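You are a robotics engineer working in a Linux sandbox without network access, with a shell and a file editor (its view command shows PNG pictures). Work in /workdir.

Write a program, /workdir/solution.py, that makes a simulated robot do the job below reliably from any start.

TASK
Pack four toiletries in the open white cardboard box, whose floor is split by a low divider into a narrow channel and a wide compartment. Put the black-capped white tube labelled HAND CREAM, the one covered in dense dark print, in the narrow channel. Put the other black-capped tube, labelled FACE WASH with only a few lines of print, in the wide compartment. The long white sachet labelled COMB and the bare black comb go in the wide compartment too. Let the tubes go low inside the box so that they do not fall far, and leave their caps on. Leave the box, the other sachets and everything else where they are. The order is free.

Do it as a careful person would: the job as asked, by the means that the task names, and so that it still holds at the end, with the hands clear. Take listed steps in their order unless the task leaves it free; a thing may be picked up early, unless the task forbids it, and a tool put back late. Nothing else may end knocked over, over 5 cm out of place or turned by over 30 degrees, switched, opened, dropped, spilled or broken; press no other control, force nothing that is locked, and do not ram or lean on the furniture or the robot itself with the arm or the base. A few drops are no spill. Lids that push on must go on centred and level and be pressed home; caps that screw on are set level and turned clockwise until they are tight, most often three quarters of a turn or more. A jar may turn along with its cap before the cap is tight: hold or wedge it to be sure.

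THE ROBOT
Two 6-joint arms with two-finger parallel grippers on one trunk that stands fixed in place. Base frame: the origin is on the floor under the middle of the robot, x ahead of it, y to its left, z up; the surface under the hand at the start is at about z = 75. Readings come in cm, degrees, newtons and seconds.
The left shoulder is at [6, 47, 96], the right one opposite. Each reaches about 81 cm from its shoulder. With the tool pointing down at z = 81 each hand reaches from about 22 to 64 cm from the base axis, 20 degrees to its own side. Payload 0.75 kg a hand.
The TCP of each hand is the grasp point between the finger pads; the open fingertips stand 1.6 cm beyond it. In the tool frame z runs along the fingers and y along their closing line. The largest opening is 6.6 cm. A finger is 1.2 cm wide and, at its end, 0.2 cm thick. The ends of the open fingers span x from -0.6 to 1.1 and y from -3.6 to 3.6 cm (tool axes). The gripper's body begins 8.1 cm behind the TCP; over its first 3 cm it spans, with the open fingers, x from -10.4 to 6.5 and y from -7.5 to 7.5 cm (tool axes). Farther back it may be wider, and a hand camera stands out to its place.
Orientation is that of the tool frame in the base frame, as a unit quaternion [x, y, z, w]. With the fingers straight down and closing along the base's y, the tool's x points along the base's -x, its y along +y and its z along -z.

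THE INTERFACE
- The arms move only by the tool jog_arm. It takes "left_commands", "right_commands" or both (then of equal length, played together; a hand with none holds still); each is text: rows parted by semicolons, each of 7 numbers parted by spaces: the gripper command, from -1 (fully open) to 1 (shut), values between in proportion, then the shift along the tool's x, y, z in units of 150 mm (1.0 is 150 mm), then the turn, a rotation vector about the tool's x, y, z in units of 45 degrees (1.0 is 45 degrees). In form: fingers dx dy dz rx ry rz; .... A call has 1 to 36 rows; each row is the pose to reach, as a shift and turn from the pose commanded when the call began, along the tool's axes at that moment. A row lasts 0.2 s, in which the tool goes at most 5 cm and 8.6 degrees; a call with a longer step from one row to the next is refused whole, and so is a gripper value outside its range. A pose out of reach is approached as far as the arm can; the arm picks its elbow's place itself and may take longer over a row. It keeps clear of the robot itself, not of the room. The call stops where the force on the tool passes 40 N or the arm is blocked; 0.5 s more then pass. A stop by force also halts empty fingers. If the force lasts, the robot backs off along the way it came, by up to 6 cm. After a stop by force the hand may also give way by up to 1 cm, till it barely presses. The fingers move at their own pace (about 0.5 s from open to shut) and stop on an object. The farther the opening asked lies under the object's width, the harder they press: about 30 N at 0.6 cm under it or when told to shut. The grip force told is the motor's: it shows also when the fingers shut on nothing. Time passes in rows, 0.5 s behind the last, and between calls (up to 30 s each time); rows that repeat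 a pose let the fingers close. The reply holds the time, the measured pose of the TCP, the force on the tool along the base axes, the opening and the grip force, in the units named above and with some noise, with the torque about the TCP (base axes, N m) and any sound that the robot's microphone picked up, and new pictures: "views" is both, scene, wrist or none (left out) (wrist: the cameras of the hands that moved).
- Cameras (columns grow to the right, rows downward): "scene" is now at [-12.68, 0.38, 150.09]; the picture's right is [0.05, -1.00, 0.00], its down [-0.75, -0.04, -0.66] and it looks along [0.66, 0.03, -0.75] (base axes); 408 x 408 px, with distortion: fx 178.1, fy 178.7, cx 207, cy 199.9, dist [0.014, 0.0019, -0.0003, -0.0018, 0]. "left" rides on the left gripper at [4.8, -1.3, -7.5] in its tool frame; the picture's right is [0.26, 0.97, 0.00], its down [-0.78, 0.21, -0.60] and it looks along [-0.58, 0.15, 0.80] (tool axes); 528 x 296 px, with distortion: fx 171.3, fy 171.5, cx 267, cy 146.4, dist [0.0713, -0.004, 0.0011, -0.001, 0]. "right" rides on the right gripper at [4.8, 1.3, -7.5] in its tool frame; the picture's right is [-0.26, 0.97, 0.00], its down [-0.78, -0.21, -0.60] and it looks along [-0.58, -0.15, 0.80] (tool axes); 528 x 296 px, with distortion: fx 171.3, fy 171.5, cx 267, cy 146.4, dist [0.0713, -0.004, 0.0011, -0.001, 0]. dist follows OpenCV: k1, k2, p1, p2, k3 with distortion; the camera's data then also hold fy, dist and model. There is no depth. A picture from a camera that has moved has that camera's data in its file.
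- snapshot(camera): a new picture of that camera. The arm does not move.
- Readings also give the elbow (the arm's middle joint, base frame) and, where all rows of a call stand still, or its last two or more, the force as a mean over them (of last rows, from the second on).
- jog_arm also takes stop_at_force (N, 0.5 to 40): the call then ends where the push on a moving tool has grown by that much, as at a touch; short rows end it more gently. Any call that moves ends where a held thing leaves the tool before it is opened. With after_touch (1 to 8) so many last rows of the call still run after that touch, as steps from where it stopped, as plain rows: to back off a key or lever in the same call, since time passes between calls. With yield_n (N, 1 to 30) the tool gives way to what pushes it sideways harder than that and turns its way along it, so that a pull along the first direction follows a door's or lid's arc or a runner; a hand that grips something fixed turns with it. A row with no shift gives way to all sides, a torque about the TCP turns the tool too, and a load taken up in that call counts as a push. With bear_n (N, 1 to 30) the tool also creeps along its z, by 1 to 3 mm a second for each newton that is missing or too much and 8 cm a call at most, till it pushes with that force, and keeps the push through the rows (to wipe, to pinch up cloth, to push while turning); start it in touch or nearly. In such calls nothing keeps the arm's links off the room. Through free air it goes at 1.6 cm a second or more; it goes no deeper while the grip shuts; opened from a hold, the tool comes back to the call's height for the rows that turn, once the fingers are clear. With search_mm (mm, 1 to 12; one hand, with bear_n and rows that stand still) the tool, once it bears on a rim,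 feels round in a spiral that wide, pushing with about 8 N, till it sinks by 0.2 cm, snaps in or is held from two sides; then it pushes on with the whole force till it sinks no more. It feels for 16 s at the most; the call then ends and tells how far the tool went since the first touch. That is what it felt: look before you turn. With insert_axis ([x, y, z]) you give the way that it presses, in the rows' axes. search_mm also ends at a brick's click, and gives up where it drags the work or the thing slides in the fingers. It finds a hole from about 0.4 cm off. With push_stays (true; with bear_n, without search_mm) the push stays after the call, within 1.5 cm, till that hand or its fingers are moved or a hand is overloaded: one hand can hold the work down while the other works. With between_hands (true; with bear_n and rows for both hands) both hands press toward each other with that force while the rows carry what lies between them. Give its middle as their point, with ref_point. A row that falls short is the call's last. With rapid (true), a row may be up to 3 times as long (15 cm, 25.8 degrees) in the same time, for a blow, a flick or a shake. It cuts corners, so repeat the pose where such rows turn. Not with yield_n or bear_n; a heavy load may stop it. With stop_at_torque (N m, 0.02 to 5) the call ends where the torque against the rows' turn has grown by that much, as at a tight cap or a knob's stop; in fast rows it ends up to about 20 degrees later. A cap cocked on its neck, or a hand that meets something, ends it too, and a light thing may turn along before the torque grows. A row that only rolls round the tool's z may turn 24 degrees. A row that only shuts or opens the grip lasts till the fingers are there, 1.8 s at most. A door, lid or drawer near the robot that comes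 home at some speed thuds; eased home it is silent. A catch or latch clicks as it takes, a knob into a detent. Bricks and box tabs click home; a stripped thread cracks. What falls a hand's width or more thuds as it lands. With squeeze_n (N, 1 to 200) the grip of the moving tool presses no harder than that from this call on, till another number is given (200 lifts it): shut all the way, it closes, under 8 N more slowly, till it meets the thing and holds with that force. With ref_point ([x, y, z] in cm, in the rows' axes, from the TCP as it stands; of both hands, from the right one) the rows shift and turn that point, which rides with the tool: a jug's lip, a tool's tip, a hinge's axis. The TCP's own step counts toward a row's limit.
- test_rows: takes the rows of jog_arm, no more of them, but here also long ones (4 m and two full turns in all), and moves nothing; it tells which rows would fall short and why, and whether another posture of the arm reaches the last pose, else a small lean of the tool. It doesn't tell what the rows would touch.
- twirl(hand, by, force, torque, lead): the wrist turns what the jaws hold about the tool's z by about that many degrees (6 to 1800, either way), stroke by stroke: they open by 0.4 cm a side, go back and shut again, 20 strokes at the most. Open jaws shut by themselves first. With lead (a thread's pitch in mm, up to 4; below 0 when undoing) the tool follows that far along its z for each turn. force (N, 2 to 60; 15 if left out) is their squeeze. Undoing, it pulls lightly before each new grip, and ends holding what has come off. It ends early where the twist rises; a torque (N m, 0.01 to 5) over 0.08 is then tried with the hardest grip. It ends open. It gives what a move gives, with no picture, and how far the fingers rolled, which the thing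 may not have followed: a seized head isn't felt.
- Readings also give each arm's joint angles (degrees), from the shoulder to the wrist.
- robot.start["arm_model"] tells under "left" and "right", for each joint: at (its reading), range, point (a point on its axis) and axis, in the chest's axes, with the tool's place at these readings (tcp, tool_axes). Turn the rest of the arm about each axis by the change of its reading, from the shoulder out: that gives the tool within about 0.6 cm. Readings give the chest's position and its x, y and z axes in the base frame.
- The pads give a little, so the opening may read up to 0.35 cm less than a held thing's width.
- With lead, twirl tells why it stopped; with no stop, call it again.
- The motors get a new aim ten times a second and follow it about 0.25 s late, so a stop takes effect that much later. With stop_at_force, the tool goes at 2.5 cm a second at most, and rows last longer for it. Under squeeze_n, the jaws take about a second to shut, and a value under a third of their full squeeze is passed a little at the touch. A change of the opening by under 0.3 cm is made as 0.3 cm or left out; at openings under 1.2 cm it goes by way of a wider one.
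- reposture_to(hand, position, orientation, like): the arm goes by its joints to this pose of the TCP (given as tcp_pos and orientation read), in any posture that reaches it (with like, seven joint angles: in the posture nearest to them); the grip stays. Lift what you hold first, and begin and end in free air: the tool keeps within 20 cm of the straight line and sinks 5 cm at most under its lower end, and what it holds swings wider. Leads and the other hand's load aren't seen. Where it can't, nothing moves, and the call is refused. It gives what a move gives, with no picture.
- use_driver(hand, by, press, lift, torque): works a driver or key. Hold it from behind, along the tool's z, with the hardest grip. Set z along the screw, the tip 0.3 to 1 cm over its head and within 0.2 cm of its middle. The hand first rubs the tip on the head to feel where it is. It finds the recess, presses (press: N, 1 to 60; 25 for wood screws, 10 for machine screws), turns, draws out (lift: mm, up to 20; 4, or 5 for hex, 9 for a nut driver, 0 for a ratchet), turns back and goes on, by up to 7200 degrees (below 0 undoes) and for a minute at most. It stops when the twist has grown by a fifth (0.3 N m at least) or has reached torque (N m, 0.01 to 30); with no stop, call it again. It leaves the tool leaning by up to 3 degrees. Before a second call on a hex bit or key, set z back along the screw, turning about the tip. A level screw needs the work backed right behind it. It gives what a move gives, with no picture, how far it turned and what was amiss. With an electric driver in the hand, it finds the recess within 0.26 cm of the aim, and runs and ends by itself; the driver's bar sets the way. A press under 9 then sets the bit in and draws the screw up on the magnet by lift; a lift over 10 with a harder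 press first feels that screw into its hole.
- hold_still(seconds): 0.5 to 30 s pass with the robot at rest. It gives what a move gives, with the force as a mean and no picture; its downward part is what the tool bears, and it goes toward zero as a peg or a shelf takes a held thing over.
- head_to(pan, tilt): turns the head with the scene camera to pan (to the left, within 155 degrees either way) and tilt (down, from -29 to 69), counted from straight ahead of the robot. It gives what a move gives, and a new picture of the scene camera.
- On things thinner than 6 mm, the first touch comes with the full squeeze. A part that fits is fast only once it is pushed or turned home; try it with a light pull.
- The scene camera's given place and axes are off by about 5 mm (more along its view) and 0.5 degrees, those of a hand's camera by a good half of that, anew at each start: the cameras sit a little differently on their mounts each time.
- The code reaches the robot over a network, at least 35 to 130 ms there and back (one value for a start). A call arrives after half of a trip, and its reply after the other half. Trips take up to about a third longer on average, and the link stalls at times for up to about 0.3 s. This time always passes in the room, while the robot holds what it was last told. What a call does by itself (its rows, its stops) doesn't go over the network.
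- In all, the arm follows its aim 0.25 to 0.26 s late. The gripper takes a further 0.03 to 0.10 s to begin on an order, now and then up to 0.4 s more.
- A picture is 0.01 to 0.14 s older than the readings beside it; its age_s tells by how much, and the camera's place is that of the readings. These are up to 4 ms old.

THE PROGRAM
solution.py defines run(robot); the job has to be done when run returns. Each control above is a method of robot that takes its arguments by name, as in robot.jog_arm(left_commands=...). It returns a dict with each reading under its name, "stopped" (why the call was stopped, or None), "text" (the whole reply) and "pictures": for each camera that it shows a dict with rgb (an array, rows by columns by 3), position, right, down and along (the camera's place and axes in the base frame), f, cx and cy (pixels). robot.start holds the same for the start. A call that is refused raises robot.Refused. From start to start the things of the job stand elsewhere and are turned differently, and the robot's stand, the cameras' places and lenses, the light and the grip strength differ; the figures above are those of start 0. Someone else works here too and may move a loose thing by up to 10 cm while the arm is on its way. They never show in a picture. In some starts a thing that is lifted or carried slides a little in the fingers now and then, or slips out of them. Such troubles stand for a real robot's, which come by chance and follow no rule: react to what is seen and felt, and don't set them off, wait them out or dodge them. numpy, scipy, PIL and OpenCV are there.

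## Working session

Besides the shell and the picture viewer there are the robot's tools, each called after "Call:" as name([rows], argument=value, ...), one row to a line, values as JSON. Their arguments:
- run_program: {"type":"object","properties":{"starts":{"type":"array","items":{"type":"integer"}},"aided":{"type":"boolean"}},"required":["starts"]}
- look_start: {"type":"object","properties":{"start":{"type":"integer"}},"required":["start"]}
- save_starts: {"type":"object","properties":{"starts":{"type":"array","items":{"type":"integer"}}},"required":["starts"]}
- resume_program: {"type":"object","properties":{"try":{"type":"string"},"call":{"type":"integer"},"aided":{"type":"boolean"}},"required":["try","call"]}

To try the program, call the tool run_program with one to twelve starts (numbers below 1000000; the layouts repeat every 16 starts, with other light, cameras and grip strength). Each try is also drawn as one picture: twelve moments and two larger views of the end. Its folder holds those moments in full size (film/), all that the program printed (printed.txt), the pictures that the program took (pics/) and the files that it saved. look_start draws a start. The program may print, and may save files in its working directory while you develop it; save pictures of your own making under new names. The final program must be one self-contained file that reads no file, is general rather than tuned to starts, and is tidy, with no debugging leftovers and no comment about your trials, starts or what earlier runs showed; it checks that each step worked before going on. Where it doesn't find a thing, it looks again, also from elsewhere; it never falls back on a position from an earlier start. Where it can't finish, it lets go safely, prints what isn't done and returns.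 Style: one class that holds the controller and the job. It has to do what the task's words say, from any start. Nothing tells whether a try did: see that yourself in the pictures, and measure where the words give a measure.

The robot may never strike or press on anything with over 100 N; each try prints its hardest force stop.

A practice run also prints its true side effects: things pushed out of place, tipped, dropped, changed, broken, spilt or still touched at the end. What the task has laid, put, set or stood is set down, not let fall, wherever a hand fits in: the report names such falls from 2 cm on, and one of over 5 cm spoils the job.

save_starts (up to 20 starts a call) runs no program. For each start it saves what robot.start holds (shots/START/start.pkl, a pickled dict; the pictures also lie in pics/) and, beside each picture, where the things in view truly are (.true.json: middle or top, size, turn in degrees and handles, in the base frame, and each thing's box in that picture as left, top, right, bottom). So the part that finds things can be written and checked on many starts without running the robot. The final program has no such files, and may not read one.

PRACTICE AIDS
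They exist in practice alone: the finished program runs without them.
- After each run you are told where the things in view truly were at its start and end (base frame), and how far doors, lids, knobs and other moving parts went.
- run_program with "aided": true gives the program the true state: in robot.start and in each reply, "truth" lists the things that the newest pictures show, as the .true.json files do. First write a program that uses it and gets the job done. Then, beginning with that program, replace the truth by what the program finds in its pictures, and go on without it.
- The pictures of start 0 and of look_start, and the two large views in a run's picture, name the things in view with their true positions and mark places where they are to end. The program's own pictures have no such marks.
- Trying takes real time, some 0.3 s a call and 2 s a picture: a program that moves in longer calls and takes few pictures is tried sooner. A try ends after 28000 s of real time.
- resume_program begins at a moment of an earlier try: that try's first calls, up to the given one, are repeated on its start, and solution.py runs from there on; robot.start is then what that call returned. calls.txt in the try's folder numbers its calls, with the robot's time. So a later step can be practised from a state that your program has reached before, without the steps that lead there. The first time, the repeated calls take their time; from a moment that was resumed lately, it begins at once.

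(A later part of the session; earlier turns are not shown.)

```bash
cd /workdir && cat src/b_things.py src/c_arm.py
```

```text
# ---------------------------------------------------------------- the things

def sections(rows):
    rows = np.array(rows, float)
    x = along(rows[0, 0], rows[-1, 0], 0.35)
    return np.stack([np.interp(x, rows[:, 0], column) for column in rows.T], 1)


# Oval cross-sections of each thing as it lies: x, middle y and z, half width, half thickness, blackness.
SHAPES = {
    "tube": sections([(-6.1, 0, 1.31, 1.2, 1.2, 1), (-4.3, 0, 1.2, 1.2, 1.2, 1), (-4.2, 0, 1.19, 1.2, 1.17, 0),
                      (0, 0, 0.9, 1.54, 0.9, 0), (3, 0, 0.69, 1.78, 0.5, 0), (5.05, 0, 0.55, 1.95, 0.08, 0)]),
    "sachet": sections([(-8, 0, 0.45, 2.8, 0.05, 0), (-6, 0, 0.45, 2.72, 0.42, 0),
                        (6, 0, 0.45, 2.72, 0.42, 0), (8, 0, 0.45, 2.8, 0.05, 0)]),
    "comb": sections([(-9.1, 0.2, 0.2, 1.0, 0.2, 1), (-8.4, 0.15, 0.2, 1.1, 0.2, 1), (-4.4, 0.15, 0.2, 1.1, 0.2, 1),
                      (-1.3, 0.4, 0.2, 0.85, 0.2, 1), (0, 0, 0.2, 1.25, 0.2, 1), (9.1, 0, 0.2, 1.25, 0.2, 1)]),
}
SHOULDER_X = -4.25
KIND = {"hand cream": "tube", "face wash": "tube", "sachet": "sachet", "comb": "comb"}


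def section_at(kind, x):
    return np.stack([np.interp(x, SHAPES[kind][:, 0], column) for column in SHAPES[kind].T], -1)


def surface(rows, angles):
    """Points round cross-sections, the angles counted from +y toward +z."""
    x, y, z, a, b = (rows[..., k, None] for k in range(5))
    angles = np.radians(angles)
    return np.stack(np.broadcast_arrays(x, y + a * np.cos(angles), z + b * np.sin(angles)), -1).reshape(-1, 3)


HULLS = {kind: surface(section_at(kind, np.linspace(rows[0, 0], rows[-1, 0], 7)), np.arange(0, 360, 60))
         for kind, rows in SHAPES.items()}


def outline(kind, eye, overturned=False):
    """Edge points of a thing as seen from a point of its own frame."""
    rows = SHAPES[kind] * (1, -1 if overturned else 1, 1, 1, 1, 1)
    x, y, z, a, b, black = rows.T
    black = np.rint(black)
    curves = []
    for side in (-1, 1):
        normal = side * np.c_[0 * x, eye[2] - z, y - eye[1]]
        normal /= np.linalg.norm(normal, axis=1)[:, None]
        reach = normal[:, 1:] * np.c_[a, b]
        points = np.c_[x, np.c_[y, z] + reach * np.c_[a, b] / np.linalg.norm(reach, axis=1)[:, None]]
        curves.append((points, normal * (2 * black - 1)[:, None], black))
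    facing = np.degrees(np.arctan2(eye[2] - z[0], eye[1] - y[0]))
    ends = [(rows[0], -1, eye[0] < x[0]), (rows[-1], 1, eye[0] > x[-1])]
    if kind == "tube":
        ends.append((np.r_[section_at(kind, SHOULDER_X)[:5], 0], -1, False))
    for row, way, open_end in ends:
        count = int(2 * row[3] / 0.25)
        if row[4] > 0.5:
            points = surface(row, facing + 180 * open_end + np.linspace(-60, 60, count))
        else:
            points = row[:3] + np.outer(np.linspace(-0.85, 0.85, count), (0, row[3], 0))
        curves.append((points, np.tile((way * (2 * row[5] - 1), 0, 0), (count, 1)), np.full(count, row[5])))
    out = []
    for points, bright, channel in curves:
        tangent = np.gradient(points, axis=0)
        out.append(np.c_[points, tangent / np.linalg.norm(tangent, axis=1)[:, None], bright, channel, 1 + 0 * channel])
    return np.vstack(out)


def thing_mask(picture, to_camera, kind):
    return silhouette(picture, to_camera, [HULLS[kind]], 5)


def box_mask(picture, to_camera):
    corners = np.array(list(itertools.product(*zip(np.r_[-BOX_OUT, 0], np.r_[BOX_OUT, RIM]))))
    return silhouette(picture, to_camera, [corners], 0)


def opening_mask(picture, to_camera):
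    corners = np.array(list(itertools.product(*zip(-BOX_IN, BOX_IN), [RIM])))
    return silhouette(picture, to_camera, [corners], 0)


def search(picture, camera, edges, low, high, yaws, blocked=None, cell=0.3):
    """Try an outline at every place of a level patch and at every turn.

    camera is the camera's pose in the patch's frame, whose z = 0 is what the thing stands on.
    Returns the separate best matches as (score, x, y, yaw), the best first.
    """
    pad = int(np.linalg.norm(edges[:, :2], axis=1).max() / cell) + 2
    xs, ys = (np.arange(a - pad * cell, b + pad * cell, cell) for a, b in zip(low, high))
    grid = np.stack(np.meshgrid(xs, ys, [0.0], indexing="ij"), -1)[:, :, 0]
    planes = channels(picture)
    blocked = np.zeros(planes[0].shape, np.float32) if blocked is None else blocked
    kinds, group = np.unique(np.rint(np.c_[edges[:, 6:10], edges[:, 2] / RIM]), axis=0, return_inverse=True)
    layers = []
    for k, kind in enumerate(kinds):
        uv, seen = project(picture, apply(inv(camera), grid + (0, 0, edges[group == k, 2].mean())))
        seen = (seen & (sample(blocked, uv) < 0.5)).astype(np.float32)
        slopes = np.gradient(cv2.GaussianBlur(sample(planes[int(kind[3])], uv), (0, 0), 0.8), cell)
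        layers.append((slopes, cv2.erode(seen, np.ones((3, 3)))))
    size = len(xs) - 2 * pad, len(ys) - 2 * pad
    best, best_yaw = np.full(size, -1, np.float32), np.zeros(size)
    for yaw in yaws:
        rotation = turn("z", yaw)
        cells = np.rint(edges[:, :3] @ rotation[:2].T / cell).astype(int) + pad
        total, count = np.zeros((2, 2, *size), np.float32)
        for k, ((dx, dy), seen) in enumerate(layers):
            way = (rotation @ kinds[k, :3]).astype(np.float32)
            across = np.abs(dx * way[1] - dy * way[0])
            fit = np.tanh((dx * way[0] + dy * way[1] - 0.5 * across) / 0.12) * seen
            for (i, j), side in zip(cells[group == k], edges[group == k, 1] > 0):
                total[int(side)] += fit[i:i + size[0], j:j + size[1]]
                count[int(side)] += seen[i:i + size[0], j:j + size[1]]
        halves = total / np.maximum(count, 0.35 * len(edges))
        score = (halves.min(0) + halves.mean(0)) / 2
        best_yaw[score > best] = yaw
        best = np.maximum(best, score)
    peaks = np.argwhere(best == ndimage.maximum_filter(best, int(5 / cell)))
    return sorted(((float(best[i, j]), xs[i + pad], ys[j + pad], best_yaw[i, j]) for i, j in peaks), reverse=True)[:6]


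def print_share(picture, to_camera):
    """How much of a tube's upper face is dark print."""
    rows = section_at("tube", np.linspace(-3.2, 4.2, 90))
    uv, seen = project(picture, apply(to_camera, surface(rows, np.linspace(55, 125, 20))))
    face = sample(channels(picture)[1], uv.reshape(90, 20, 2))
    ink = cv2.morphologyEx(face, cv2.MORPH_CLOSE, np.ones((25, 1))) - face
    return float(ink.ravel()[seen].mean()) if seen.any() else 0.0


# ---------------------------------------------------------------- the arms

UPPER_ARM = np.array([5.955, 0, 30.0])
FOREARM = 30.0
WRIST_TO_TCP = 19.98
# The wrist's distance from the shoulder: beyond the easy reach, joint friction reads as a large force.
EASY_REACH, REACH = 56.0, 60.0
WRIST_TO_TOOL = np.array([[0, 0, 1.0], [0, 1, 0], [-1, 0, 0]])
JOINT_LOW = np.array([-150, -90, 20, -115, 12, -166])
JOINT_HIGH = np.array([150, 67, 170, 115, 114, 166])
DECK_X, DECK_Z = 17.5, 83.5
OPEN = 6.6


def shoulder(hand):
    return np.array([6.0, 47.0 * SIDE[hand], 96.0])


def forward(hand, q):
    """The tool's pose at these joint angles."""
    s, q = SIDE[hand], np.moveaxis(q, -1, 0)
    upper = turn("zy", -s * q[0], q[1])
    fore = upper @ turn("y", q[2] - 90)
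    tool = fore @ turn("xyx", -s * q[3], q[4], -s * q[5]) @ WRIST_TO_TOOL
    return pose(shoulder(hand) + upper @ UPPER_ARM + FOREARM * fore[..., 0] + WRIST_TO_TCP * tool[..., 2], tool)


def wrist_of(hand, tool):
    """The wrist as seen from the shoulder."""
    return tool[..., :3, 3] - WRIST_TO_TCP * tool[..., :3, 2] - shoulder(hand)


def joints(hand, tool):
    """The joint angles for this pose of the tool, elbow up and wrist bent down."""
    s, w = SIDE[hand], wrist_of(hand, tool)
    a, b, d = np.linalg.norm(UPPER_ARM), FOREARM, np.linalg.norm(w, axis=-1)
    crook = np.arctan2(UPPER_ARM[0], UPPER_ARM[2])
    at_shoulder = np.arccos(np.clip((a * a + d * d - b * b) / (2 * a * d), -1, 1))
    at_elbow = np.arccos(np.clip((a * a + b * b - d * d) / (2 * a * b), -1, 1))
    heading, lean, bend = np.degrees([np.arctan2(w[..., 1], w[..., 0]), np.arccos(w[..., 2] / d) - crook - at_shoulder,
                                      np.pi + crook - at_elbow])
    m = np.swapaxes(turn("zy", heading, lean + bend - 90), -1, -2) @ tool[..., :3, :3] @ WRIST_TO_TOOL.T
    twist, flex, roll = np.degrees([np.arctan2(m[..., 1, 0], -m[..., 2, 0]), np.arccos(np.clip(m[..., 0, 0], -1, 1)),
                                    np.arctan2(m[..., 0, 1], m[..., 0, 2])])
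    return np.stack([-s * heading, lean, bend, -s * twist, flex, -s * roll], -1)


def strain(hand, tool):
    """Cost of stretching the arm to a pose; it is steep beyond what the arm can do."""
    q, reach = joints(hand, tool), np.linalg.norm(wrist_of(hand, tool), axis=-1)
    return (0.06 * excess(reach - EASY_REACH) ** 2 + 10 * excess(reach - REACH)
            + 2 * (excess(JOINT_LOW - q) + excess(q - JOINT_HIGH)).sum(-1))


def raised(hand, tool, height):
    """The pose so much higher, drawn toward the shoulder so that a stretched arm stretches no more."""
    reach = np.clip(np.linalg.norm(wrist_of(hand, tool), axis=-1), EASY_REACH, REACH)
    tool = pose(tool[..., :3, 3] + vector(0, 0, height), tool[..., :3, :3])
    w = wrist_of(hand, tool)
    radius = np.linalg.norm(w[..., :2], axis=-1)
    tool[..., :2, 3] -= w[..., :2] * excess(1 - np.sqrt(excess(reach ** 2 - w[..., 2] ** 2)) / radius)[..., None]
    return tool


def row_count(hand, q):
    """How many rows each step of a series of joint angles takes at full pace."""
    tools = forward(hand, q)
    steps = inv(tools[:-1]) @ tools[1:]
    spin = np.degrees(Rotation.from_matrix(steps[:, :3, :3]).magnitude())
    return np.maximum(np.linalg.norm(steps[:, :3, 3], axis=1) / 4, spin / 7)


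def wire_box(low, high, step=1.2):
    corners = np.array(list(itertools.product(*zip(low, high))), float)
    return np.vstack([along(corners[i], corners[j], step) for i in range(8) for j in range(i) if i ^ j in (1, 2, 4)])


def finger_points(gap):
    lines = [along(a, b, 0.9)[:-1] for side in (-1, 1) for corner in finger_slices(gap, side).swapaxes(0, 1)
             for a, b in zip(corner, corner[1:])]
    return np.vstack(lines)


def body_points(hand):
    """Rail, both camera housings, motor and wrist, in the tool's frame."""
    y = -1.3 * SIDE[hand]
    return np.unique(np.vstack([
        wire_box((-1.7, -7.5, -10.4), (2.2, 7.5, -7.5), 1.5), wire_box((4.5, y - 0.9, -9.4), (6.5, y + 0.9, -7.3), 2.5),
        wire_box((-10.4, -3, -13.9), (-6, 3, -9.9), 2.5), wire_box((-6, -3, -13), (-3.4, 3, -12), 3),
        wire_box((-3.4, -2.6, -17), (2, 2.6, -10), 2), wire_box((-3, -3, -23), (3, 3, -17), 2)]), axis=0)


BODY = {hand: body_points(hand) for hand in SIDE}


# ---------------------------------------------------------------- room to move

def corner_distance(aside, above):
    return np.hypot(excess(aside), excess(above)) + np.minimum(np.maximum(aside, above), 0)


def clearance(hand, tool, points, box):
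    """Least distance of points of the tool, and of the forearm, from the box's walls and the robot's deck."""
    local = inv(box) @ tool
    inside = np.all(np.abs(local[..., :2, 3]) < BOX_IN, -1)[..., None]

    def from_walls(p):
        u, v = np.abs(p[..., 0]), np.abs(p[..., 1])
        aside = np.where(inside, np.minimum(BOX_IN[0] - u, BOX_IN[1] - v), np.maximum(u - BOX_OUT[0], v - BOX_OUT[1]))
        return corner_distance(aside, p[..., 2] - RIM).min(-1)

    q = joints(hand, tool)
    elbow = shoulder(hand) + turn("zy", -SIDE[hand] * q[..., 0], q[..., 1]) @ UPPER_ARM
    forearm = np.linspace(shoulder(hand) + wrist_of(hand, tool), elbow, 10, axis=-2)
    world = apply(tool, points)
    return np.minimum.reduce([from_walls(apply(local, points)), from_walls(apply(inv(box), forearm)) - 3,
                              corner_distance(world[..., 0] - DECK_X, world[..., 2] - DECK_Z).min(-1) - 0.5])


def solid_distance(points, solids):
    """Least distance of points from solids, each a pose with its low and high corner."""
    least = np.full(points.shape[:-2], 9.0)
    for frame, low, high in solids:
        out = np.abs(apply(inv(frame), points) - np.add(low, high) / 2) - np.subtract(high, low) / 2
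        least = np.minimum(least, corner_distance(np.maximum(out[..., 0], out[..., 1]), out[..., 2]).min(-1))
    return least


def crowding(distance, wanted):
    """Cost of having less room than wanted; it grows steeply below half of that."""
    return excess(1 - distance / wanted) ** 2 + 5 * excess(wanted / 2 - distance)
```

```bash
cd /workdir && cat src/d_plan.py
```

```text
# ---------------------------------------------------------------- planning

GRIP_RANGE = {"tube": (-3.2, 3.4), "sachet": (-0.4, 0.4), "comb": (-7.5, 7.5)}
# The fingers' opening before they take a thing and after they let it go. They pinch up a fold of the sachet's film.
PICK_GAP = {"tube": 5.4, "sachet": 3.6, "comb": 4.0}
FREE_GAP = {"tube": 4.2, "sachet": 3.2, "comb": 3.1}
BALANCE = {"tube": (-1.3, 0, 0.98), "sachet": (0, 0, 0.45), "comb": (-0.3, 0.1, 0.2)}
MAX_PITCH = 42
TIP_X, TIP_Z = (-0.3, 0.85), 1.6
# Each compartment's floor, from its low to its high corner.
NARROW = np.array([(-11.1, 8.15), (11.1, 11.9)])
WIDE = np.array([(-11.1, -10.6), (11.1, 4.3)])
COMPARTMENT = {"hand cream": NARROW, "sachet": WIDE, "comb": WIDE, "face wash": WIDE}


def minimise(cost, low, high, start=None, size=48, rounds=50):
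    """Differential evolution; cost takes one array for each parameter."""
    rng = np.random.default_rng(0)
    crowd = rng.uniform(low, high, (5 * size, len(low)))
    if start is not None:
        crowd[:size] = np.clip(start + 0.1 * (crowd[:size] - crowd.mean(0)), low, high)
    costs = cost(*crowd.T)
    keep = np.argsort(costs)[:size]
    crowd, costs = crowd[keep], costs[keep]
    for _ in range(rounds):
        leader = crowd[np.argsort(costs)[rng.integers(size // 6, size=size)]]
        step = rng.uniform(0.3, 0.9, (size, 1)) * (leader - crowd + rng.permutation(crowd) - rng.permutation(crowd))
        trial = np.clip(crowd + step * (rng.random(crowd.shape) < 0.85), low, high)
        trial_costs = cost(*trial.T)
        better = trial_costs < costs
        crowd[better], costs[better] = trial[better], trial_costs[better]
    return float(costs.min()), crowd[np.argmin(costs)]


def width_at(kind, spot):
    return 2 * section_at(kind, spot)[..., 3]


def grip_pose(kind, spot, pitch, flip):
    """The tool in a thing's frame: fingertips on the surface, pads on either side of the spot."""
    rotation = turn("zy", 180 * flip, -pitch) @ DOWN
    section = section_at(kind, spot)
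    height = np.max([-rotation[..., 2, :] @ (x, 0, TIP_Z) for x in TIP_X], 0)
    pad = np.mean(TIP_X) * rotation[..., 0]
    pad += rotation[..., 2] * ((section[..., 2] - height - pad[..., 2]) / rotation[..., 2, 2])[..., None]
    return pose(vector(spot - pad[..., 0], section[..., 1], height), rotation)


def grip_cost(kind, spot, pitch):
    taper = np.abs(width_at(kind, spot + 0.9) - width_at(kind, spot - 0.9)) if kind == "comb" else 0
    return 0.4 * (pitch / MAX_PITCH) ** 2 + 0.012 * (spot - BALANCE[kind][0]) ** 2 + 3 * taper


def pick_cost(hand, kind, tool, box, solids):
    """Cost of coming down to this pose with open fingers."""
    fingers = finger_points(PICK_GAP[kind])
    points = np.vstack([fingers[::2], BODY[hand]])
    steps = np.array([tool, raised(hand, tool, 6), raised(hand, tool, 13)])
    return (strain(hand, steps).max(0) + 2 * crowding(clearance(hand, steps, points, box).min(0), 1.2)
            + crowding(solid_distance(apply(tool, fingers[fingers[:, 2] > -2]), solids), 0.6))


def lay_pose(kind, box, solids, u, v, yaw, slope, roll, lift):
    """A thing over a place of the box's floor, lift above first touch; also the height of what it touches."""
    thing = box @ pose(vector(u, v, 0), turn("zyx", yaw, slope, roll))
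    points = apply(thing, HULLS[kind])
    ground = np.full(points.shape[:-1], box[2, 3] + FLOOR)
    for frame, low, high in solids:
        out = np.abs(apply(inv(frame), points) - np.add(low, high) / 2) - np.subtract(high, low) / 2
        ground = np.maximum(ground, frame[2, 3] + high[2] - 2 * excess(out[..., :2].max(-1)))
    thing[..., 2, 3] += (ground - points[..., 2]).max(-1) + lift
    return thing, ground.max(-1) - box[2, 3] - FLOOR


def lay_cost(hand, name, grip, box, solids, *place):
    """Cost of letting go there: mostly how far the thing's middle has still to fall."""
    kind = KIND[name]
    thing, pile = lay_pose(kind, box, solids, *place)
    tool = thing @ grip
    fingers = finger_points(FREE_GAP[kind])
    body = np.vstack([fingers[::2], BODY[hand]])
    load = apply(inv(grip), HULLS[kind])
    steps = np.array([tool, *(raised(hand, tool, height) for height in (5, 10, 15))])
    room = np.minimum(clearance(hand, steps[:3], body, box).min(0), clearance(hand, steps, load, box).min(0))
    blocks = [(box, *block) for block in BLOCKS]
    tips = apply(tool, fingers[fingers[:, 2] > -2])
    fall = apply(thing, [BALANCE[kind]])[..., 0, 2] - BALANCE[kind][2] - box[2, 3] - FLOOR
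    lying = apply(flat_pose(*place[:3], FLOOR), HULLS[kind])
    low, high = COMPARTMENT[name]
    if COMPARTMENT[name] is NARROW:
        fit = (0.5 * excess(0.4 - solid_distance(apply(box, lying), blocks))
               + 2 * excess(0.25 - solid_distance(apply(thing, HULLS[kind]), blocks)))
    else:
        fit = crowding(np.minimum(lying[..., :2] - low, high - lying[..., :2]).min((-2, -1)), 0.9)
        if kind != "tube":
            fit = fit + 0.2 * np.minimum(lying[..., 1].max(-1) - low[1], high[1] - lying[..., 1].min(-1)) - 0.2 * width_at(kind, 5)
    return (fall + 0.2 * excess(fall - pile) ** 2 - 0.3 * pile + fit + strain(hand, steps).max(0) + 2 * crowding(room, 1.2)
            + 3 * excess(0.3 - solid_distance(tips, blocks + solids)) + 3 * excess(box[2, 3] + FLOOR - tips[..., 2].min(-1)))


def lay_bounds(name, yaw):
    """Limits of the place, turn, slope, roll and lift of a thing that points about along yaw."""
    (u0, v0), (u1, v1) = COMPARTMENT[name]
    if COMPARTMENT[name] is NARROW:
        return (u0, (v0 + v1) / 2 - 0.1, yaw - 1, -60, -35, 0), (u1, (v0 + v1) / 2 + 0.1, yaw + 1, 60, 35, 2)
    return (u0, v0, yaw - 90, -45, -30, 0), (u1, v1, yaw + 90, 45, 30, 2)


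def plan_packing(hand, name, thing, box, solids, packed):
    """The cheapest grip and place, as (cost, grip, place); with thing None, any grip may be had."""
    kind, (first, last) = KIND[name], GRIP_RANGE[KIND[name]]
    plans = []
    for flip, yaw in itertools.product((0, 1), (0, 180)):
        def cost(spot, pitch, *place):
            grip = grip_pose(kind, spot, pitch, flip)
            total = grip_cost(kind, spot, pitch) + lay_cost(hand, name, grip, box, packed, *place)
            return total if thing is None else total + pick_cost(hand, kind, thing @ grip, box, solids)

        low, high = lay_bounds(name, yaw)
        total, best = minimise(cost, (first, -MAX_PITCH, *low), (last, MAX_PITCH, *high))
        plans.append((total, (*best[:2], flip), best[2:]))
    return min(plans, key=lambda plan: plan[0])


def plan_place(hand, name, grip, box, packed, start):
    """The cheapest place for a thing as it is held, as (cost, place)."""
    low, high = lay_bounds(name, 180 * np.rint(start[2] / 180))
    return minimise(lambda *place: lay_cost(hand, name, grip, box, packed, *place), low, high, start)


def plan_relay(giver, taker, kind, thing, second, box, solids):
    """A grip and a free place on the table from where the taker gets the second grip, as (cost, grip, pose)."""
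    first, last = GRIP_RANGE[kind]
    plans = []
    for flip in (0, 1):
        def cost(spot, pitch, x, y, yaw):
            grip, there = grip_pose(kind, spot, pitch, flip), flat_pose(x, y, yaw)
            points = apply(there, HULLS[kind])
            room = np.minimum(solid_distance(points, solids + [(box, np.r_[-BOX_OUT, 0], np.r_[BOX_OUT, RIM])]),
                              points[..., 0].min(-1) - max(DECK_X + 3, box[0, 3] - 40))
            return (grip_cost(kind, spot, pitch) + pick_cost(giver, kind, thing @ grip, box, solids)
                    + pick_cost(giver, kind, there @ grip, box, solids) + crowding(room, 2)
                    + pick_cost(taker, kind, there @ second, box, solids) + 0.002 * np.abs(y - box[1, 3]))

        total, best = minimise(cost, (first, -MAX_PITCH, DECK_X, box[1, 3] - 25, -180),
                               (last, MAX_PITCH, box[0, 3], box[1, 3] + 20, 180), size=72)
        plans.append((total, (*best[:2], flip), flat_pose(*best[2:])))
    return min(plans, key=lambda plan: plan[0])


def plan_view(hand, picture, mount, targets, distance, box, now):
    """A pose from which the hand's camera sees the targets past its open fingers, as (cost, pose)."""
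    free = np.pad(1 - finger_mask(picture, mount, OPEN), 1).astype(np.uint8)
    margin = cv2.distanceTransform(free, cv2.DIST_L2, 3) - cv2.distanceTransform(1 - free, cv2.DIST_L2, 3)
    points = np.vstack([finger_points(OPEN)[::4], BODY[hand]])
    middle = targets.mean(0)
    in_box = apply(inv(box), targets)

    def tool_at(x, y, z, yaw, pitch):
        return pose(vector(x, y, z), turn("zy", yaw, -pitch) @ DOWN)

    def cost(*parameters):
        tool = tool_at(*parameters)
        camera = tool @ mount
        uv = project(picture, apply(inv(camera), targets))[0]
        within = np.clip(uv, 0, np.subtract(free.shape[::-1], 3))
        short = excess(12 - sample(margin, within + 1)) + np.abs(uv - within).sum(-1)
        eye = (inv(box) @ camera)[:, None, :3, 3]
        at_rim = in_box[:, :2] + (eye - in_box)[..., :2] * ((RIM - in_box[:, 2]) / np.maximum((eye - in_box)[..., 2], 1))[..., None]
        walled = (np.abs(in_box[:, :2]) < BOX_IN).all(-1) * excess(np.abs(at_rim) - BOX_IN).max(-1)
        return (3 * np.tanh(short / 40 + walled / 3).mean(-1) + 3 * strain(hand, tool)
                + 3 * crowding(clearance(hand, tool, points, box), 3.5) + 0.3 * (parameters[4] / 45) ** 2
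                + (np.linalg.norm(camera[:, :3, 3] - middle, axis=1) / distance - 1) ** 2
                + 0.001 * np.abs(joints(hand, tool) - now).max(-1))

    total, best = minimise(cost, (*(middle[:2] - 25), TABLE_Z + 9, -180, -25), (*(middle[:2] + 25), TABLE_Z + 35, 180, 50))
    return total, tool_at(*best)
```

```bash
cd /workdir && cat src/e_job.py
```

```text
# ---------------------------------------------------------------- the controller and the job

# Prior spreads (cm, degrees) of the six numbers that are estimated for each of these.
SPREAD = {"left joints": (1.2, 1.2, 1.5, 3.5, 2.5, 3), "left": (0.2, 0.2, 0.2, 0.5, 0.5, 0.5),
          "right joints": (1.2, 1.2, 1.5, 3.5, 2.5, 3), "right": (0.2, 0.2, 0.2, 0.5, 0.5, 0.5),
          "scene": (0.7, 0.7, 0.7, 0.5, 0.5, 0.5), "box": (1.5, 1.5, 0.02, 0.05, 0.05, 3),
          **{name: (1.5, 1.5, 0.05, 0.5, 0.5, 5) for name in KIND}}
PART = {key: slice(6 * i, 6 * i + 6) for i, key in enumerate(SPREAD)}
IN_HAND = (0.5, 0.15, 0.3, 4, 8, 3)
IN_BOX = (1.2, 0.8, 0.4, 6, 6, 5)
# By how many degrees a command has to lead each joint to turn it down and up; the robot refines these as it moves.
LEADS = np.array([(-0.2, -2.8, -0.7, -0.3, -0.55, -0.3), (0.2, -0.5, 0.35, 0.3, 0.15, 0.3)])
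LEAD_PLAY = np.array([0.4, 1.6, 1.0, 0.5, 0.6, 0.5])
RELUCTANCE = np.array([0.01, 0.02, 0.01, 0.003, 0.003, 0.001])
SQUEEZE = {"tube": 27, "sachet": 28, "comb": 20}
# How far the fingertips are sent into the table, and how far a held thing may hang.
PRESS = {"tube": 0.3, "sachet": 0.6, "comb": 0.6}
SAG = {"tube": 1.0, "sachet": 4.0, "comb": 1.0}
EMPTY_GAP = 0.07
# Least scores of a search, and least supports of a fit.
FOUND, FOUND_IN_BOX = {"tube": 0.6, "sachet": 0.66, "comb": 0.66}, 0.4
SEEN, SEEN_IN_BOX = 0.6, 0.5
HEAD_POSES = ((2, 50), (14, 44), (-12, 44), (2, 36))
ATTEMPTS, ROUNDS = 4, 3
# A plan that costs more than this strains the arm or leaves it no room.
MAX_COST = 14


class Setback(Exception):
    """A step did not work; the thing is looked for anew."""


class Packer:
    """Finds the box and the four things, and packs them one by one under the eye of the hand cameras.

    One Kalman filter holds the errors of the joint readings and of the scene camera, and the poses of the box and
    the things. Every picture updates it by a fit of known outlines.
    """

    def __init__(self, robot):
        self.robot = robot
        self.now = dict(robot.start)
        self.pictures = dict(robot.start["pictures"])
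        self.command = {}
        self.leads = {hand: LEADS.copy() for hand in SIDE}
        self.fingers = dict.fromkeys(SIDE, -1.0)
        self.parked = dict.fromkeys(SIDE, False)
        self.mounts = {hand: [] for hand in SIDE}
        self.calibrated = set()
        self.x = np.zeros(6 * len(SPREAD))
        self.cov = np.diag(np.concatenate(list(SPREAD.values())) ** 2)
        self.base = {}
        self.holder = {}
        self.tubes_known = False
        self.origin = {}
        self.overturned = set()
        self.misses = dict.fromkeys(KIND, 0)
        self.packed = []

    # ------------------------------------------------------------ what is known

    def reading(self, hand):
        return pose(self.now[f"{hand}_tcp_pos"], Rotation.from_quat(self.now[f"{hand}_orientation"]).as_matrix())

    def angles(self, hand):
        return np.delete(self.now[f"{hand}_joint angles"], 2).astype(float)

    def gap(self, hand):
        return self.now[f"{hand}_finger_gap"]

    def tool(self, hand, x=None):
        """Where the tool truly is."""
        x, q = self.x if x is None else x, self.angles(hand)
        error = difference(forward(hand, q + x[PART[f"{hand} joints"]]), forward(hand, q))
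        return nudged(self.reading(hand), error + x[PART[hand]])

    def mount(self, hand):
        shift = np.median(self.mounts[hand], 0) if self.mounts[hand] else np.zeros(3)
        return pose(shift) @ self.pictures[hand]["mount"]

    def eye(self, camera, x=None):
        x = self.x if x is None else x
        if camera == "scene":
            return nudged(camera_pose(self.pictures[camera]), x[PART[camera]])
        return self.tool(camera, x) @ self.mount(camera)

    def where(self, name, x=None):
        x = self.x if x is None else x
        if name in self.holder:
            return self.tool(self.holder[name], x) @ nudged(np.eye(4), x[PART[name]]) @ self.base[name]
        return nudged(self.base[name], x[PART[name]])

    def grip(self, name):
        """The tool in the frame of the thing that it holds."""
        return inv(self.where(name)) @ self.tool(self.holder[name])

    def solids(self, names):
        return [(self.where(name), HULLS[KIND[name]].min(0), HULLS[KIND[name]].max(0)) for name in names]

    def others(self, name):
        return [other for other in KIND if other != name and other in self.base]

    def suppose(self, name, here, spread=None):
        """Start the estimate of a pose afresh."""
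        part = PART[name]
        self.base[name], self.x[part] = here, 0
        self.cov[part], self.cov[:, part] = 0, 0
        self.cov[part, part] = np.diag(np.square(SPREAD[name] if spread is None else spread))

    def doubt(self, key, spread):
        self.cov[PART[key], PART[key]] += np.diag(np.square(spread))

    # ------------------------------------------------------------ seeing

    def look(self, hand):
        """Take a picture with a hand's camera; empty fingers show how the camera sits on the hand."""
        self.stand(hand, views="wrist")
        picture = self.pictures[hand] = dict(self.now["pictures"][hand])
        picture["mount"] = inv(self.reading(hand)) @ camera_pose(picture)
        if self.gap(hand) > 3.8 and hand not in self.holder.values() and len(self.mounts[hand]) < 9:
            edges = finger_edges(self.gap(hand))
            shift, _, support = register(picture, lambda eye: edges, lambda x: inv(pose(x) @ picture["mount"]),
                                         [0.25] * 3, search=16)
            if support > 0.5:
                self.mounts[hand].append(shift)

    def cover(self, camera, name):
        """The part of a picture where the fingers, a held thing or things packed later hide the named one."""
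        picture = self.pictures[camera]
        if camera == "scene":
            return np.zeros(picture["rgb"].shape[:2], np.float32)
        mask = finger_mask(picture, self.mount(camera), self.gap(camera))
        above = self.packed[self.packed.index(name) + 1:] if name in self.packed else []
        for other in above + [held for held, hand in self.holder.items() if hand == camera and held != name]:
            mask = np.maximum(mask, thing_mask(picture, inv(self.eye(camera)) @ self.where(other), KIND[other]))
        return mask

    def fit(self, camera, name):
        """Fit a thing's outline to the last picture: the support, and the estimates that would follow."""
        def to_camera(x):
            return inv(self.eye(camera, x)) @ self.where(name, x)

        def model(eye):
            if name == "box":
                return box_model(eye)
            edges, to_box = outline(KIND[name], eye, name in self.overturned), inv(self.where("box")) @ self.where(name)
            return edges[~hidden(apply(to_box, edges[:, :3]), apply(to_box, [eye])[0], WALLS + BLOCKS)]

        here, slope = to_camera(self.x), np.zeros((6, len(self.x)))
        for key in {camera, f"{camera} joints", name} & set(PART):
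            for i in range(len(self.x))[PART[key]]:
                slope[:, i] = difference(to_camera(self.x + 0.01 * np.eye(len(self.x))[i]), here) / 0.01
        gain = self.cov @ slope.T @ np.linalg.inv(np.linalg.cholesky(slope @ self.cov @ slope.T)).T
        z, information, support = register(self.pictures[camera], model, lambda z: to_camera(self.x + gain @ z),
                                           np.ones(6), self.cover(camera, name), 9 if camera == "scene" else 40)
        cov = self.cov - gain @ (np.eye(6) - np.linalg.inv(information)) @ gain.T
        return support * (z @ z < 30), self.x + gain @ z, cov

    def observe(self, camera, name, needed=SEEN):
        support, x, cov = self.fit(camera, name)
        if support >= needed:
            self.x, self.cov = x, cov
        return support >= needed

    def observe_any(self, camera, name, poses, spread=None, needed=SEEN):
        """Of several supposed poses of a thing, go on with the one that fits best; the comb may lie either side up."""
        def assume(here, overturned):
            self.suppose(name, here, spread)
            self.overturned = self.overturned - {name} | ({name} if overturned else set())

        sides = (False, True) if name == "comb" and name not in self.holder else (name in self.overturned,)
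        fits = []
        for case in itertools.product(poses, sides):
            assume(*case)
            fits.append((*self.fit(camera, name), case))
        support, x, cov, case = max(fits, key=lambda fit: fit[0])
        assume(*case)
        if support >= needed:
            self.x, self.cov = x, cov
        return support >= needed

    def view(self, hand, targets, distance):
        """Take a picture of these points with the hand's camera."""
        goal = plan_view(hand, self.pictures[hand], self.mount(hand), targets, distance, self.where("box"),
                         self.angles(hand))[1]
        self.fingers[hand] = -1.0
        self.travel(hand, goal)
        self.look(hand)

    # ------------------------------------------------------------ moving

    def update(self, reply):
        before = {hand: self.angles(hand) for hand in SIDE}
        self.now.update(reply)
        for hand in SIDE:
            keep, part = np.exp(-np.abs(self.angles(hand) - before[hand]).max() / 40), PART[hand]
            self.x[part] *= keep
            self.cov[part] *= keep
            self.cov[:, part] *= keep
            self.doubt(hand, np.multiply(SPREAD[hand], np.sqrt(1 - keep ** 2)))

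    def reposture(self, hand, aim):
        """Command joint angles outright; this also makes the command known again after a stop."""
        goal = forward(hand, aim)
        self.update(self.robot.reposture_to(hand=hand, position=goal[:3, 3].tolist(),
                                            orientation=Rotation.from_matrix(goal[:3, :3]).as_quat().tolist(),
                                            like=np.insert(aim, 2, 0).tolist()))
        self.command[hand] = joints(hand, self.reading(hand)) if self.now["stopped"] else aim

    def send(self, hand, aims, **options):
        """Command joint angles, a row for each; tells whether all of them were played."""
        for first in range(0, len(aims), 36):
            batch = np.array(aims[first:first + 36])
            steps = inv(forward(hand, self.command[hand])) @ forward(hand, batch)
            rows = np.c_[np.full(len(batch), self.fingers[hand]), steps[:, :3, 3] / 15,
                         Rotation.from_matrix(steps[:, :3, :3]).as_rotvec(degrees=True) / 45]
            text = "; ".join(" ".join(f"{value:.6f}" for value in row) for row in rows)
            self.update(self.robot.jog_arm(**{f"{hand}_commands": text}, **options))
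            self.command[hand] = batch[-1]
            if self.now["stopped"] or "out of reach" in self.now["text"]:
                self.reposture(hand, self.angles(hand) + self.leads[hand].mean(0))
                return False
        return True

    def stand(self, hand, rows=1, **options):
        for _ in range(5):
            if self.send(hand, [self.command[hand]] * rows, **options):
                return

    def needed_angles(self, hand, goal):
        """The joint readings at which the tool truly is at the goal."""
        return joints(hand, nudged(goal, -self.x[PART[hand]])) - self.x[PART[f"{hand} joints"]]

    def follow(self, hand, route, pace, learn):
        """Go through joint readings, easing in at the end; each command leads its joint by the friction."""
        leads, last = self.leads[hand], self.angles(hand)
        lead, way = np.clip(self.command[hand] - last, *(leads + [[-1], [1]])), np.zeros(6, int)
        readings, aims = [last], [self.command[hand]]
        for q in np.maximum(route, JOINT_LOW - 4):
            moving = np.abs(q - last) > 0.07
            way = np.where(moving, np.sign(q - last), way).astype(int)
            lead = np.where(moving, np.where(way > 0, leads[1], leads[0]), lead)
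            q = np.where(moving, q, last)
            readings += [last, q]
            aims += [last + lead, q + lead]
            last = q
        rows = np.cumsum(np.r_[0, np.maximum(row_count(hand, np.array(readings)) / pace, row_count(hand, np.array(aims))) + 1e-6])
        times = rows[-1] - np.r_[0, 0.15, 0.45, np.arange(1.05, rows[-1], 1)][::-1]
        done = self.send(hand, np.array([np.interp(times[times > 0], rows, column) for column in np.transpose(aims)]).T)
        if done and learn:
            leads[(way + 1) // 2, range(6)] += 0.6 * np.abs(way) * (last - self.angles(hand))
            np.clip(leads, LEADS - LEAD_PLAY, LEADS + LEAD_PLAY, out=leads)
        return done

    def drive(self, hand, route, pace=1.0, learn=True):
        """Follow joint readings to their end. A stretched arm's friction can stop a call: then go on more slowly."""
        self.parked[hand] = False
        for _ in range(10):
            if self.follow(hand, route, pace, learn):
                return
            self.stand(hand, 6 if hand in self.holder.values() else 1)
            self.feel_hold(hand)
            nearest = np.argmin(np.linalg.norm(forward(hand, np.array(route))[:, :3, 3] - self.reading(hand)[:3, 3], axis=1)
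                                + 0.1 * np.abs(route - self.angles(hand)).max(1))
            route, pace = route[nearest:], max(0.6 * pace, 0.2)
        raise Setback(f"the {hand} arm does not get on")

    def glide(self, hand, goal, pace=0.5):
        """Move the tool straight to a pose nearby."""
        start = self.tool(hand)
        step = difference(goal, start)
        count = int(max(np.linalg.norm(step[:3]) / 2, np.linalg.norm(step[3:]) / 4)) + 1
        self.drive(hand, [self.needed_angles(hand, nudged(start, step * (k + 1) / count)) for k in range(count)], pace)

    def rise(self, hand, height):
        start = self.tool(hand)
        self.drive(hand, [self.needed_angles(hand, tool) for tool in raised(hand, start, along(0, height, 1.5)[1:])], 0.5)

    def correct(self, hand, goal, learn=True):
        """A short move to the goal that turns the joints little and minds the place more than the tilt."""
        q, weight = self.angles(hand), np.array([1, 1, 1, 0.2, 0.2, 0.2])
        slope = np.array([weight * difference(forward(hand, q + e), forward(hand, q - e)) for e in 0.5 * np.eye(6)]).T
        step = np.linalg.solve(slope.T @ slope + np.diag(RELUCTANCE), slope.T @ (weight * difference(goal, self.tool(hand))))
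        self.drive(hand, [q + step], 0.25, learn)

    def settle(self, hand, goal, tolerance, slack=0.0, tries=4):
        """Bring the tool to a pose; its height may stay off by the slack."""
        for _ in range(tries):
            miss = difference(goal, self.tool(hand))
            miss[2] -= np.clip(miss[2], -slack, slack)
            if np.linalg.norm(miss[:3]) < tolerance and np.linalg.norm(miss[3:]) < 2.5:
                break
            if np.linalg.norm(miss[:3]) > 2 or np.linalg.norm(miss[3:]) > 4:
< truncated lines 296-377 >
... 0, 0), (DECK_X, box[1, 3] - 42), (box[0, 3] + 12, box[1, 3] + 45),
                  box_mask(picture, inv(eye) @ box), FOUND[kind])]
        if camera != "scene":
            areas += [(box @ pose((0, 0, z)), -BOX_IN, BOX_IN, 1 - opening_mask(picture, inv(eye) @ box), FOUND_IN_BOX)
                      for z in (FLOOR, 2.0)]
        found = []
        for frame, low, high, blocked, needed in areas:
            matches = search(picture, inv(frame) @ eye, edges, low, high, np.arange(0, 360, 5.0), np.maximum(cover, blocked))
            found += [(score - needed, frame @ flat_pose(x, y, yaw, 0)) for score, x, y, yaw in matches if score > needed]
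            print("sightings", camera, name, np.round(matches[:3], 2).tolist())
        return [here for _, here in sorted(found, key=lambda entry: -entry[0]) if self.plausible(name, here)]

    def plausible(self, name, here):
        """A match is false where it is the other tube, or a white ledge of the box that passes for the sachet."""
        local = inv(self.where("box")) @ here
        on_ledge = (np.all(np.abs(local[:2, 3]) < BOX_OUT) and abs(local[1, 0]) < 0.25
                    and not WIDE[0, 1] + 0.5 < local[1, 3] < WIDE[1, 1] - 0.5)
        return not (name == "sachet" and on_ledge or any(np.linalg.norm((self.where(other) - here)[:2, 3]) < 2.5
                                                         for other in self.others(name) if KIND[other] == KIND[name]))

    def calibrate(self, hand):
        """Learn the arm's joint errors from two views of the box."""
        for attempt in range(2):
            if hand in self.calibrated:
                return
            if attempt:
                self.find_box()
            for height, distance in ((RIM, 32), (2.55, 28)):
                self.view(hand, apply(self.where("box"), BOX_EDGES[BOX_EDGES[:, 2] == height][::12, :3]), distance)
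                if self.observe(hand, "box"):
                    self.calibrated.add(hand)
        if hand not in self.calibrated:
            raise Setback(f"the {hand} camera does not find the box")

    def survey_of(self, targets, distance):
        """Look at these points with the hand that gets there more easily; returns that hand."""
        middle = targets.mean(0)
        hand = min(SIDE, key=lambda hand: np.linalg.norm(shoulder(hand) - middle) - 12 * (hand == "left"))
        self.calibrate(hand)
        self.view(hand, targets, distance)
        self.observe(hand, "box")
        return hand

    def inspect(self, name):
        """Look at a thing from close by; returns the hand that saw it, or None."""
        here, inside = self.where(name), self.in_box(name)
        hand = self.survey_of(apply(here, HULLS[KIND[name]]), 24 if inside else 19)
        poses = [here] if KIND[name] == "sachet" else [here, here @ pose(rotation=turn("z", 180))]
        if self.observe_any(hand, name, poses, IN_BOX if inside else None, SEEN_IN_BOX if inside else SEEN):
            return hand
        return None

    def find(self, name):
        """Look for a thing from the head, round its last place, and then all over from above; returns the hand that saw it."""
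        patch = np.array(list(itertools.product((-7, 0, 7), (-9, 0, 9), (0,))), float)
        spots = [apply(inv(self.where("box")), [self.where(name)[:3, 3]])[0, :2]] if name in self.base else []
        self.base.pop(name, None)
        self.find_box()
        for spot in [None, *spots, (0, 0), (4, 6), (-4, -6), (-22, 12), (-22, -12), (-8, -26), (-8, 28)]:
            camera = "scene" if spot is None else self.survey_of(apply(self.where("box"), patch + (*spot, FLOOR)), 28)
            for here in self.sightings(camera, name)[:2]:
                self.suppose(name, here)
                if hand := self.inspect(name):
                    return hand
                del self.base[name]
        raise Setback(f"the {name} is nowhere to be seen")

    def survey(self):
        """Find the box and the things in the head's view; which tube is which is still open."""
        self.find_box()
        for name in KIND:
            for here in self.sightings("scene", name)[:1]:
                self.suppose(name, here)

    def tell_tubes(self):
        """Look at both tubes from close by, and name them by how densely they are printed."""
        prints = {}
        for name in ("hand cream", "face wash"):
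            hand = name in self.base and self.inspect(name) or self.find(name)
            prints[name] = print_share(self.pictures[hand], inv(self.eye(hand)) @ self.where(name))
        print(prints)
        if max(prints.values()) < 1.4 * min(prints.values()):
            raise Setback("the tubes look alike")
        for name, here in zip(("face wash", "hand cream"), [self.where(tube) for tube in sorted(prints, key=prints.get)]):
            self.suppose(name, here)
        self.tubes_known = True

    def in_box(self, name):
        return bool(np.all(np.abs((inv(self.where("box")) @ self.where(name))[:2, 3]) < BOX_IN))

    def in_place(self, name):
        """Whether the thing lies in its compartment."""
        (_, low), (_, high) = COMPARTMENT[name]
        axis = apply(inv(self.where("box")) @ self.where(name), SHAPES[KIND[name]][[0, -1], :3])
        middle = axis.mean(0)
        if COMPARTMENT[name] is NARROW:
            return self.in_box(name) and low + 0.8 < middle[1] < high - 0.5 and middle[2] < 2.6
        return self.in_box(name) and low + 0.3 < middle[1] < high - 0.3 and axis[:, 1].max() < high + 2 and middle[2] < 5

    # ------------------------------------------------------------ handling

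    def pick(self, hand, name, grip):
        kind, needed = KIND[name], SEEN_IN_BOX if self.in_box(name) else SEEN
        self.calibrate(hand)
        self.fingers[hand] = 1 - 2 * PICK_GAP[kind] / OPEN
        self.travel(hand, raised(hand, self.where(name) @ grip_pose(kind, *grip), 9))
        for height, tolerance in ((4, 0.5), (1.5, 0.15)):
            self.look(hand)
            self.doubt(name, (0.4, 0.4, 0, 0, 0, 2))
            if not self.observe(hand, name, needed):
                raise Setback(f"the {name} is not where it was")
            goal = self.where(name) @ grip_pose(kind, *grip)
            self.settle(hand, raised(hand, goal, height), tolerance, 0.5)
        self.correct(hand, raised(hand, goal, -PRESS[kind] - 0.2 * min(self.misses[name], 2)), learn=False)
        print("down", np.round(difference(self.tool(hand), goal), 2))
        self.fingers[hand] = 1.0
        self.stand(hand, 3, squeeze_n=SQUEEZE[kind])
        print("gap", self.gap(hand), width_at(kind, grip[0]), np.round(difference(self.tool(hand), goal), 2))
        self.misses[name] += 1
        if self.gap(hand) < EMPTY_GAP or abs(self.gap(hand) - (kind != "sachet") * width_at(kind, grip[0]) + 0.1) > 0.7:
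            self.open_to(hand, PICK_GAP[kind])
            raise Setback(f"the fingers missed the {name}")
        self.origin[name] = self.where(name)
        self.holder[name] = hand
        self.suppose(name, inv(grip_pose(kind, *grip)), IN_HAND)
        self.rise(hand, 6)
        self.look(hand)
        if not self.check_hold(hand, name):
            raise Setback(f"the {name} does not sit well in the fingers")
        self.misses[name] -= 1

    def check_hold(self, hand, name):
        """See how a thing sits in the fingers, where a tube may have swung; the sachet, which bends, is only felt."""
        self.feel_hold(hand)
        if name == "sachet":
            return True
        before = inv(self.grip(name))
        self.suppose(name, before, IN_HAND)
        support, x, cov = self.fit(hand, name)
        if support < 0.75 and KIND[name] == "tube":
            swung = [pose(rotation=turn("y", swing)) @ before for swing in (-30, -15, 15, 30)]
            if self.observe_any(hand, name, swung, IN_HAND, max(support + 0.15, 0.7)):
                return True
            self.suppose(name, before, IN_HAND)
        if support >= SEEN:
            self.x, self.cov = x, cov
        return support >= SEEN_IN_BOX

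    def release(self, hand, name, rest, spread):
        """Open the fingers and lift them off; the thing should have come to rest at this pose."""
        self.open_to(hand, FREE_GAP["sachet"] if name == "sachet" else self.gap(hand) + 1.0)
        del self.holder[name]
        self.suppose(name, rest, spread)
        self.rise(hand, 10)

    def put_down(self, hand, name, there):
        goal = there @ self.grip(name)
        self.travel(hand, raised(hand, goal, 5))
        self.settle(hand, raised(hand, goal, 1.5), 0.4, 0.5)
        self.correct(hand, raised(hand, goal, -0.3), learn=False)
        self.release(hand, name, there, None)

    def lay(self, hand, name, place):
        """Carry a thing into the box, correcting its place by what the hand's camera sees on the way down."""
        kind = KIND[name]

        def replan(place):
            box, packed = self.where("box"), self.solids(self.packed)
            cost, place = plan_place(hand, name, self.grip(name), box, packed, place)
            print(name, "cost", round(cost, 2), np.round(place, 1))
            if cost > MAX_COST:
                raise Setback(f"the {name} cannot be laid as it is held")
            return place, lay_pose(kind, box, packed, *place)[0] @ self.grip(name)

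        for attempt in range(2):
            place, goal = replan(place)
            self.travel(hand, raised(hand, goal, 17))
            self.look(hand)
            self.check_hold(hand, name)
            self.doubt("box", (0.15, 0.15, 0, 0, 0, 0.4))
            if self.observe(hand, "box", 0.5) or attempt:
                break
            self.find_box()
        place, goal = replan(place)
        self.settle(hand, raised(hand, goal, 15), 0.6, 2.5)
        self.drive(hand, [self.needed_angles(hand, tool) for tool in raised(hand, goal, np.arange(13, 6, -2))], 0.5)
        self.look(hand)
        self.check_hold(hand, name)
        self.observe(hand, "box", 0.5)
        place, goal = replan(place)
        self.settle(hand, raised(hand, goal, 1.5), 0.2, 0.5)
        self.correct(hand, raised(hand, goal, -0.3), learn=False)
        print("down", np.round(difference(self.tool(hand), goal), 2))
        self.feel_hold(hand)
        self.release(hand, name, lay_pose(kind, self.where("box"), self.solids(self.packed), *place[:3], 0, 0, 0)[0], IN_BOX)
        self.look(hand)
        self.observe(hand, "box")
        if not (self.observe(hand, name, SEEN_IN_BOX) or self.inspect(name)):
            raise Setback(f"the {name} is not where it was laid")

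    def pack(self, name):
        """Plan and do one move into the box, by way of the table if no single grip serves well."""
        kind, thing, box = KIND[name], self.where(name), self.where("box")
        solids, packed = self.solids(self.others(name)) + [(box, *block) for block in BLOCKS], self.solids(self.packed)
        plans = {hand: plan_packing(hand, name, thing, box, solids, packed) for hand in SIDE}
        hand = min(plans, key=lambda hand: plans[hand][0])
        cost, grip, place = plans[hand]
        print(name, hand, round(cost, 2), np.round(grip, 1), np.round(place, 1))
        if cost > 3:
            ideal = {hand: plan_packing(hand, name, None, box, solids, packed) for hand in SIDE}
            taker = min(ideal, key=lambda hand: ideal[hand][0])
            if ideal[taker][0] + 1 < cost:
                second = grip_pose(kind, *ideal[taker][1])
                relays = {giver: plan_relay(giver, taker, kind, thing, second, box, solids) for giver in SIDE}
                giver = min(relays, key=lambda hand: relays[hand][0])
                print("relay", giver, taker, ideal[taker][0], relays[giver][0], np.round(relays[giver][1], 1), relays[giver][2][:2, 3], yaw_of(relays[giver][2]))
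                if relays[giver][0] + ideal[taker][0] + 0.5 < min(cost, 1.5 * MAX_COST):
                    self.pick(giver, name, relays[giver][1])
                    self.put_down(giver, name, relays[giver][2])
                    hand, (cost, grip, place) = taker, ideal[taker]
        if cost > MAX_COST:
            raise Setback(f"no hand gets at the {name}")
        self.pick(hand, name, grip)
        self.lay(hand, name, place)

    def let_go(self):
        """Put whatever is still in the fingers back where it was taken from."""
        for _ in range(ATTEMPTS):
            for name, hand in list(self.holder.items()):
                with contextlib.suppress(Setback, self.robot.Refused):
                    self.feel_hold(hand)
                    self.put_down(hand, name, self.origin[name])

    # ------------------------------------------------------------ the job

    def see_to(self, name):
        """Get one thing into its compartment, looking for it anew after each setback."""
        for attempt in range(ATTEMPTS):
            try:
                if KIND[name] == "tube" and not self.tubes_known:
                    self.tell_tubes()
                elif name not in self.base or not self.inspect(name):
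                    self.find(name)
                if not self.in_place(name):
                    self.pack(name)
                if not self.in_place(name):
                    raise Setback(f"the {name} has not come to rest in its compartment")
                self.packed.append(name)
                return
            except (Setback, self.robot.Refused) as setback:
                print(f"Setback: {setback}.")
                self.let_go()

    def review(self):
        """Look into the box once more, and strike off what has left its compartment."""
        hand = self.survey_of(apply(self.where("box"), BOX_EDGES[BOX_EDGES[:, 2] == 2.55][::12, :3]), 26)
        unseen = []
        for name in self.packed:
            self.suppose(name, self.where(name), IN_BOX)
            if not self.observe(hand, name, SEEN):
                unseen.append(name)
        print("unseen", unseen)
        if unseen:
            self.find_box()
        for name in list(self.packed):
            if not self.in_place(name) or name in unseen and self.sightings("scene", name):
                self.packed.remove(name)

    def run(self):
        self.begin()
        for _ in range(ROUNDS):
            try:
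                if "box" not in self.base:
                    self.survey()
                for name in COMPARTMENT:
                    if name not in self.packed:
                        self.see_to(name)
                self.review()
            except (Setback, self.robot.Refused) as setback:
                print(f"Setback: {setback}.")
            if len(self.packed) == len(KIND):
                break
        for hand in SIDE:
            with contextlib.suppress(Setback, self.robot.Refused):
                self.park(hand)
        for name in KIND:
            if name not in self.packed:
                print(f"Not done: the {name} is not in its compartment.")


def run(robot):
    Packer(robot).run()
```

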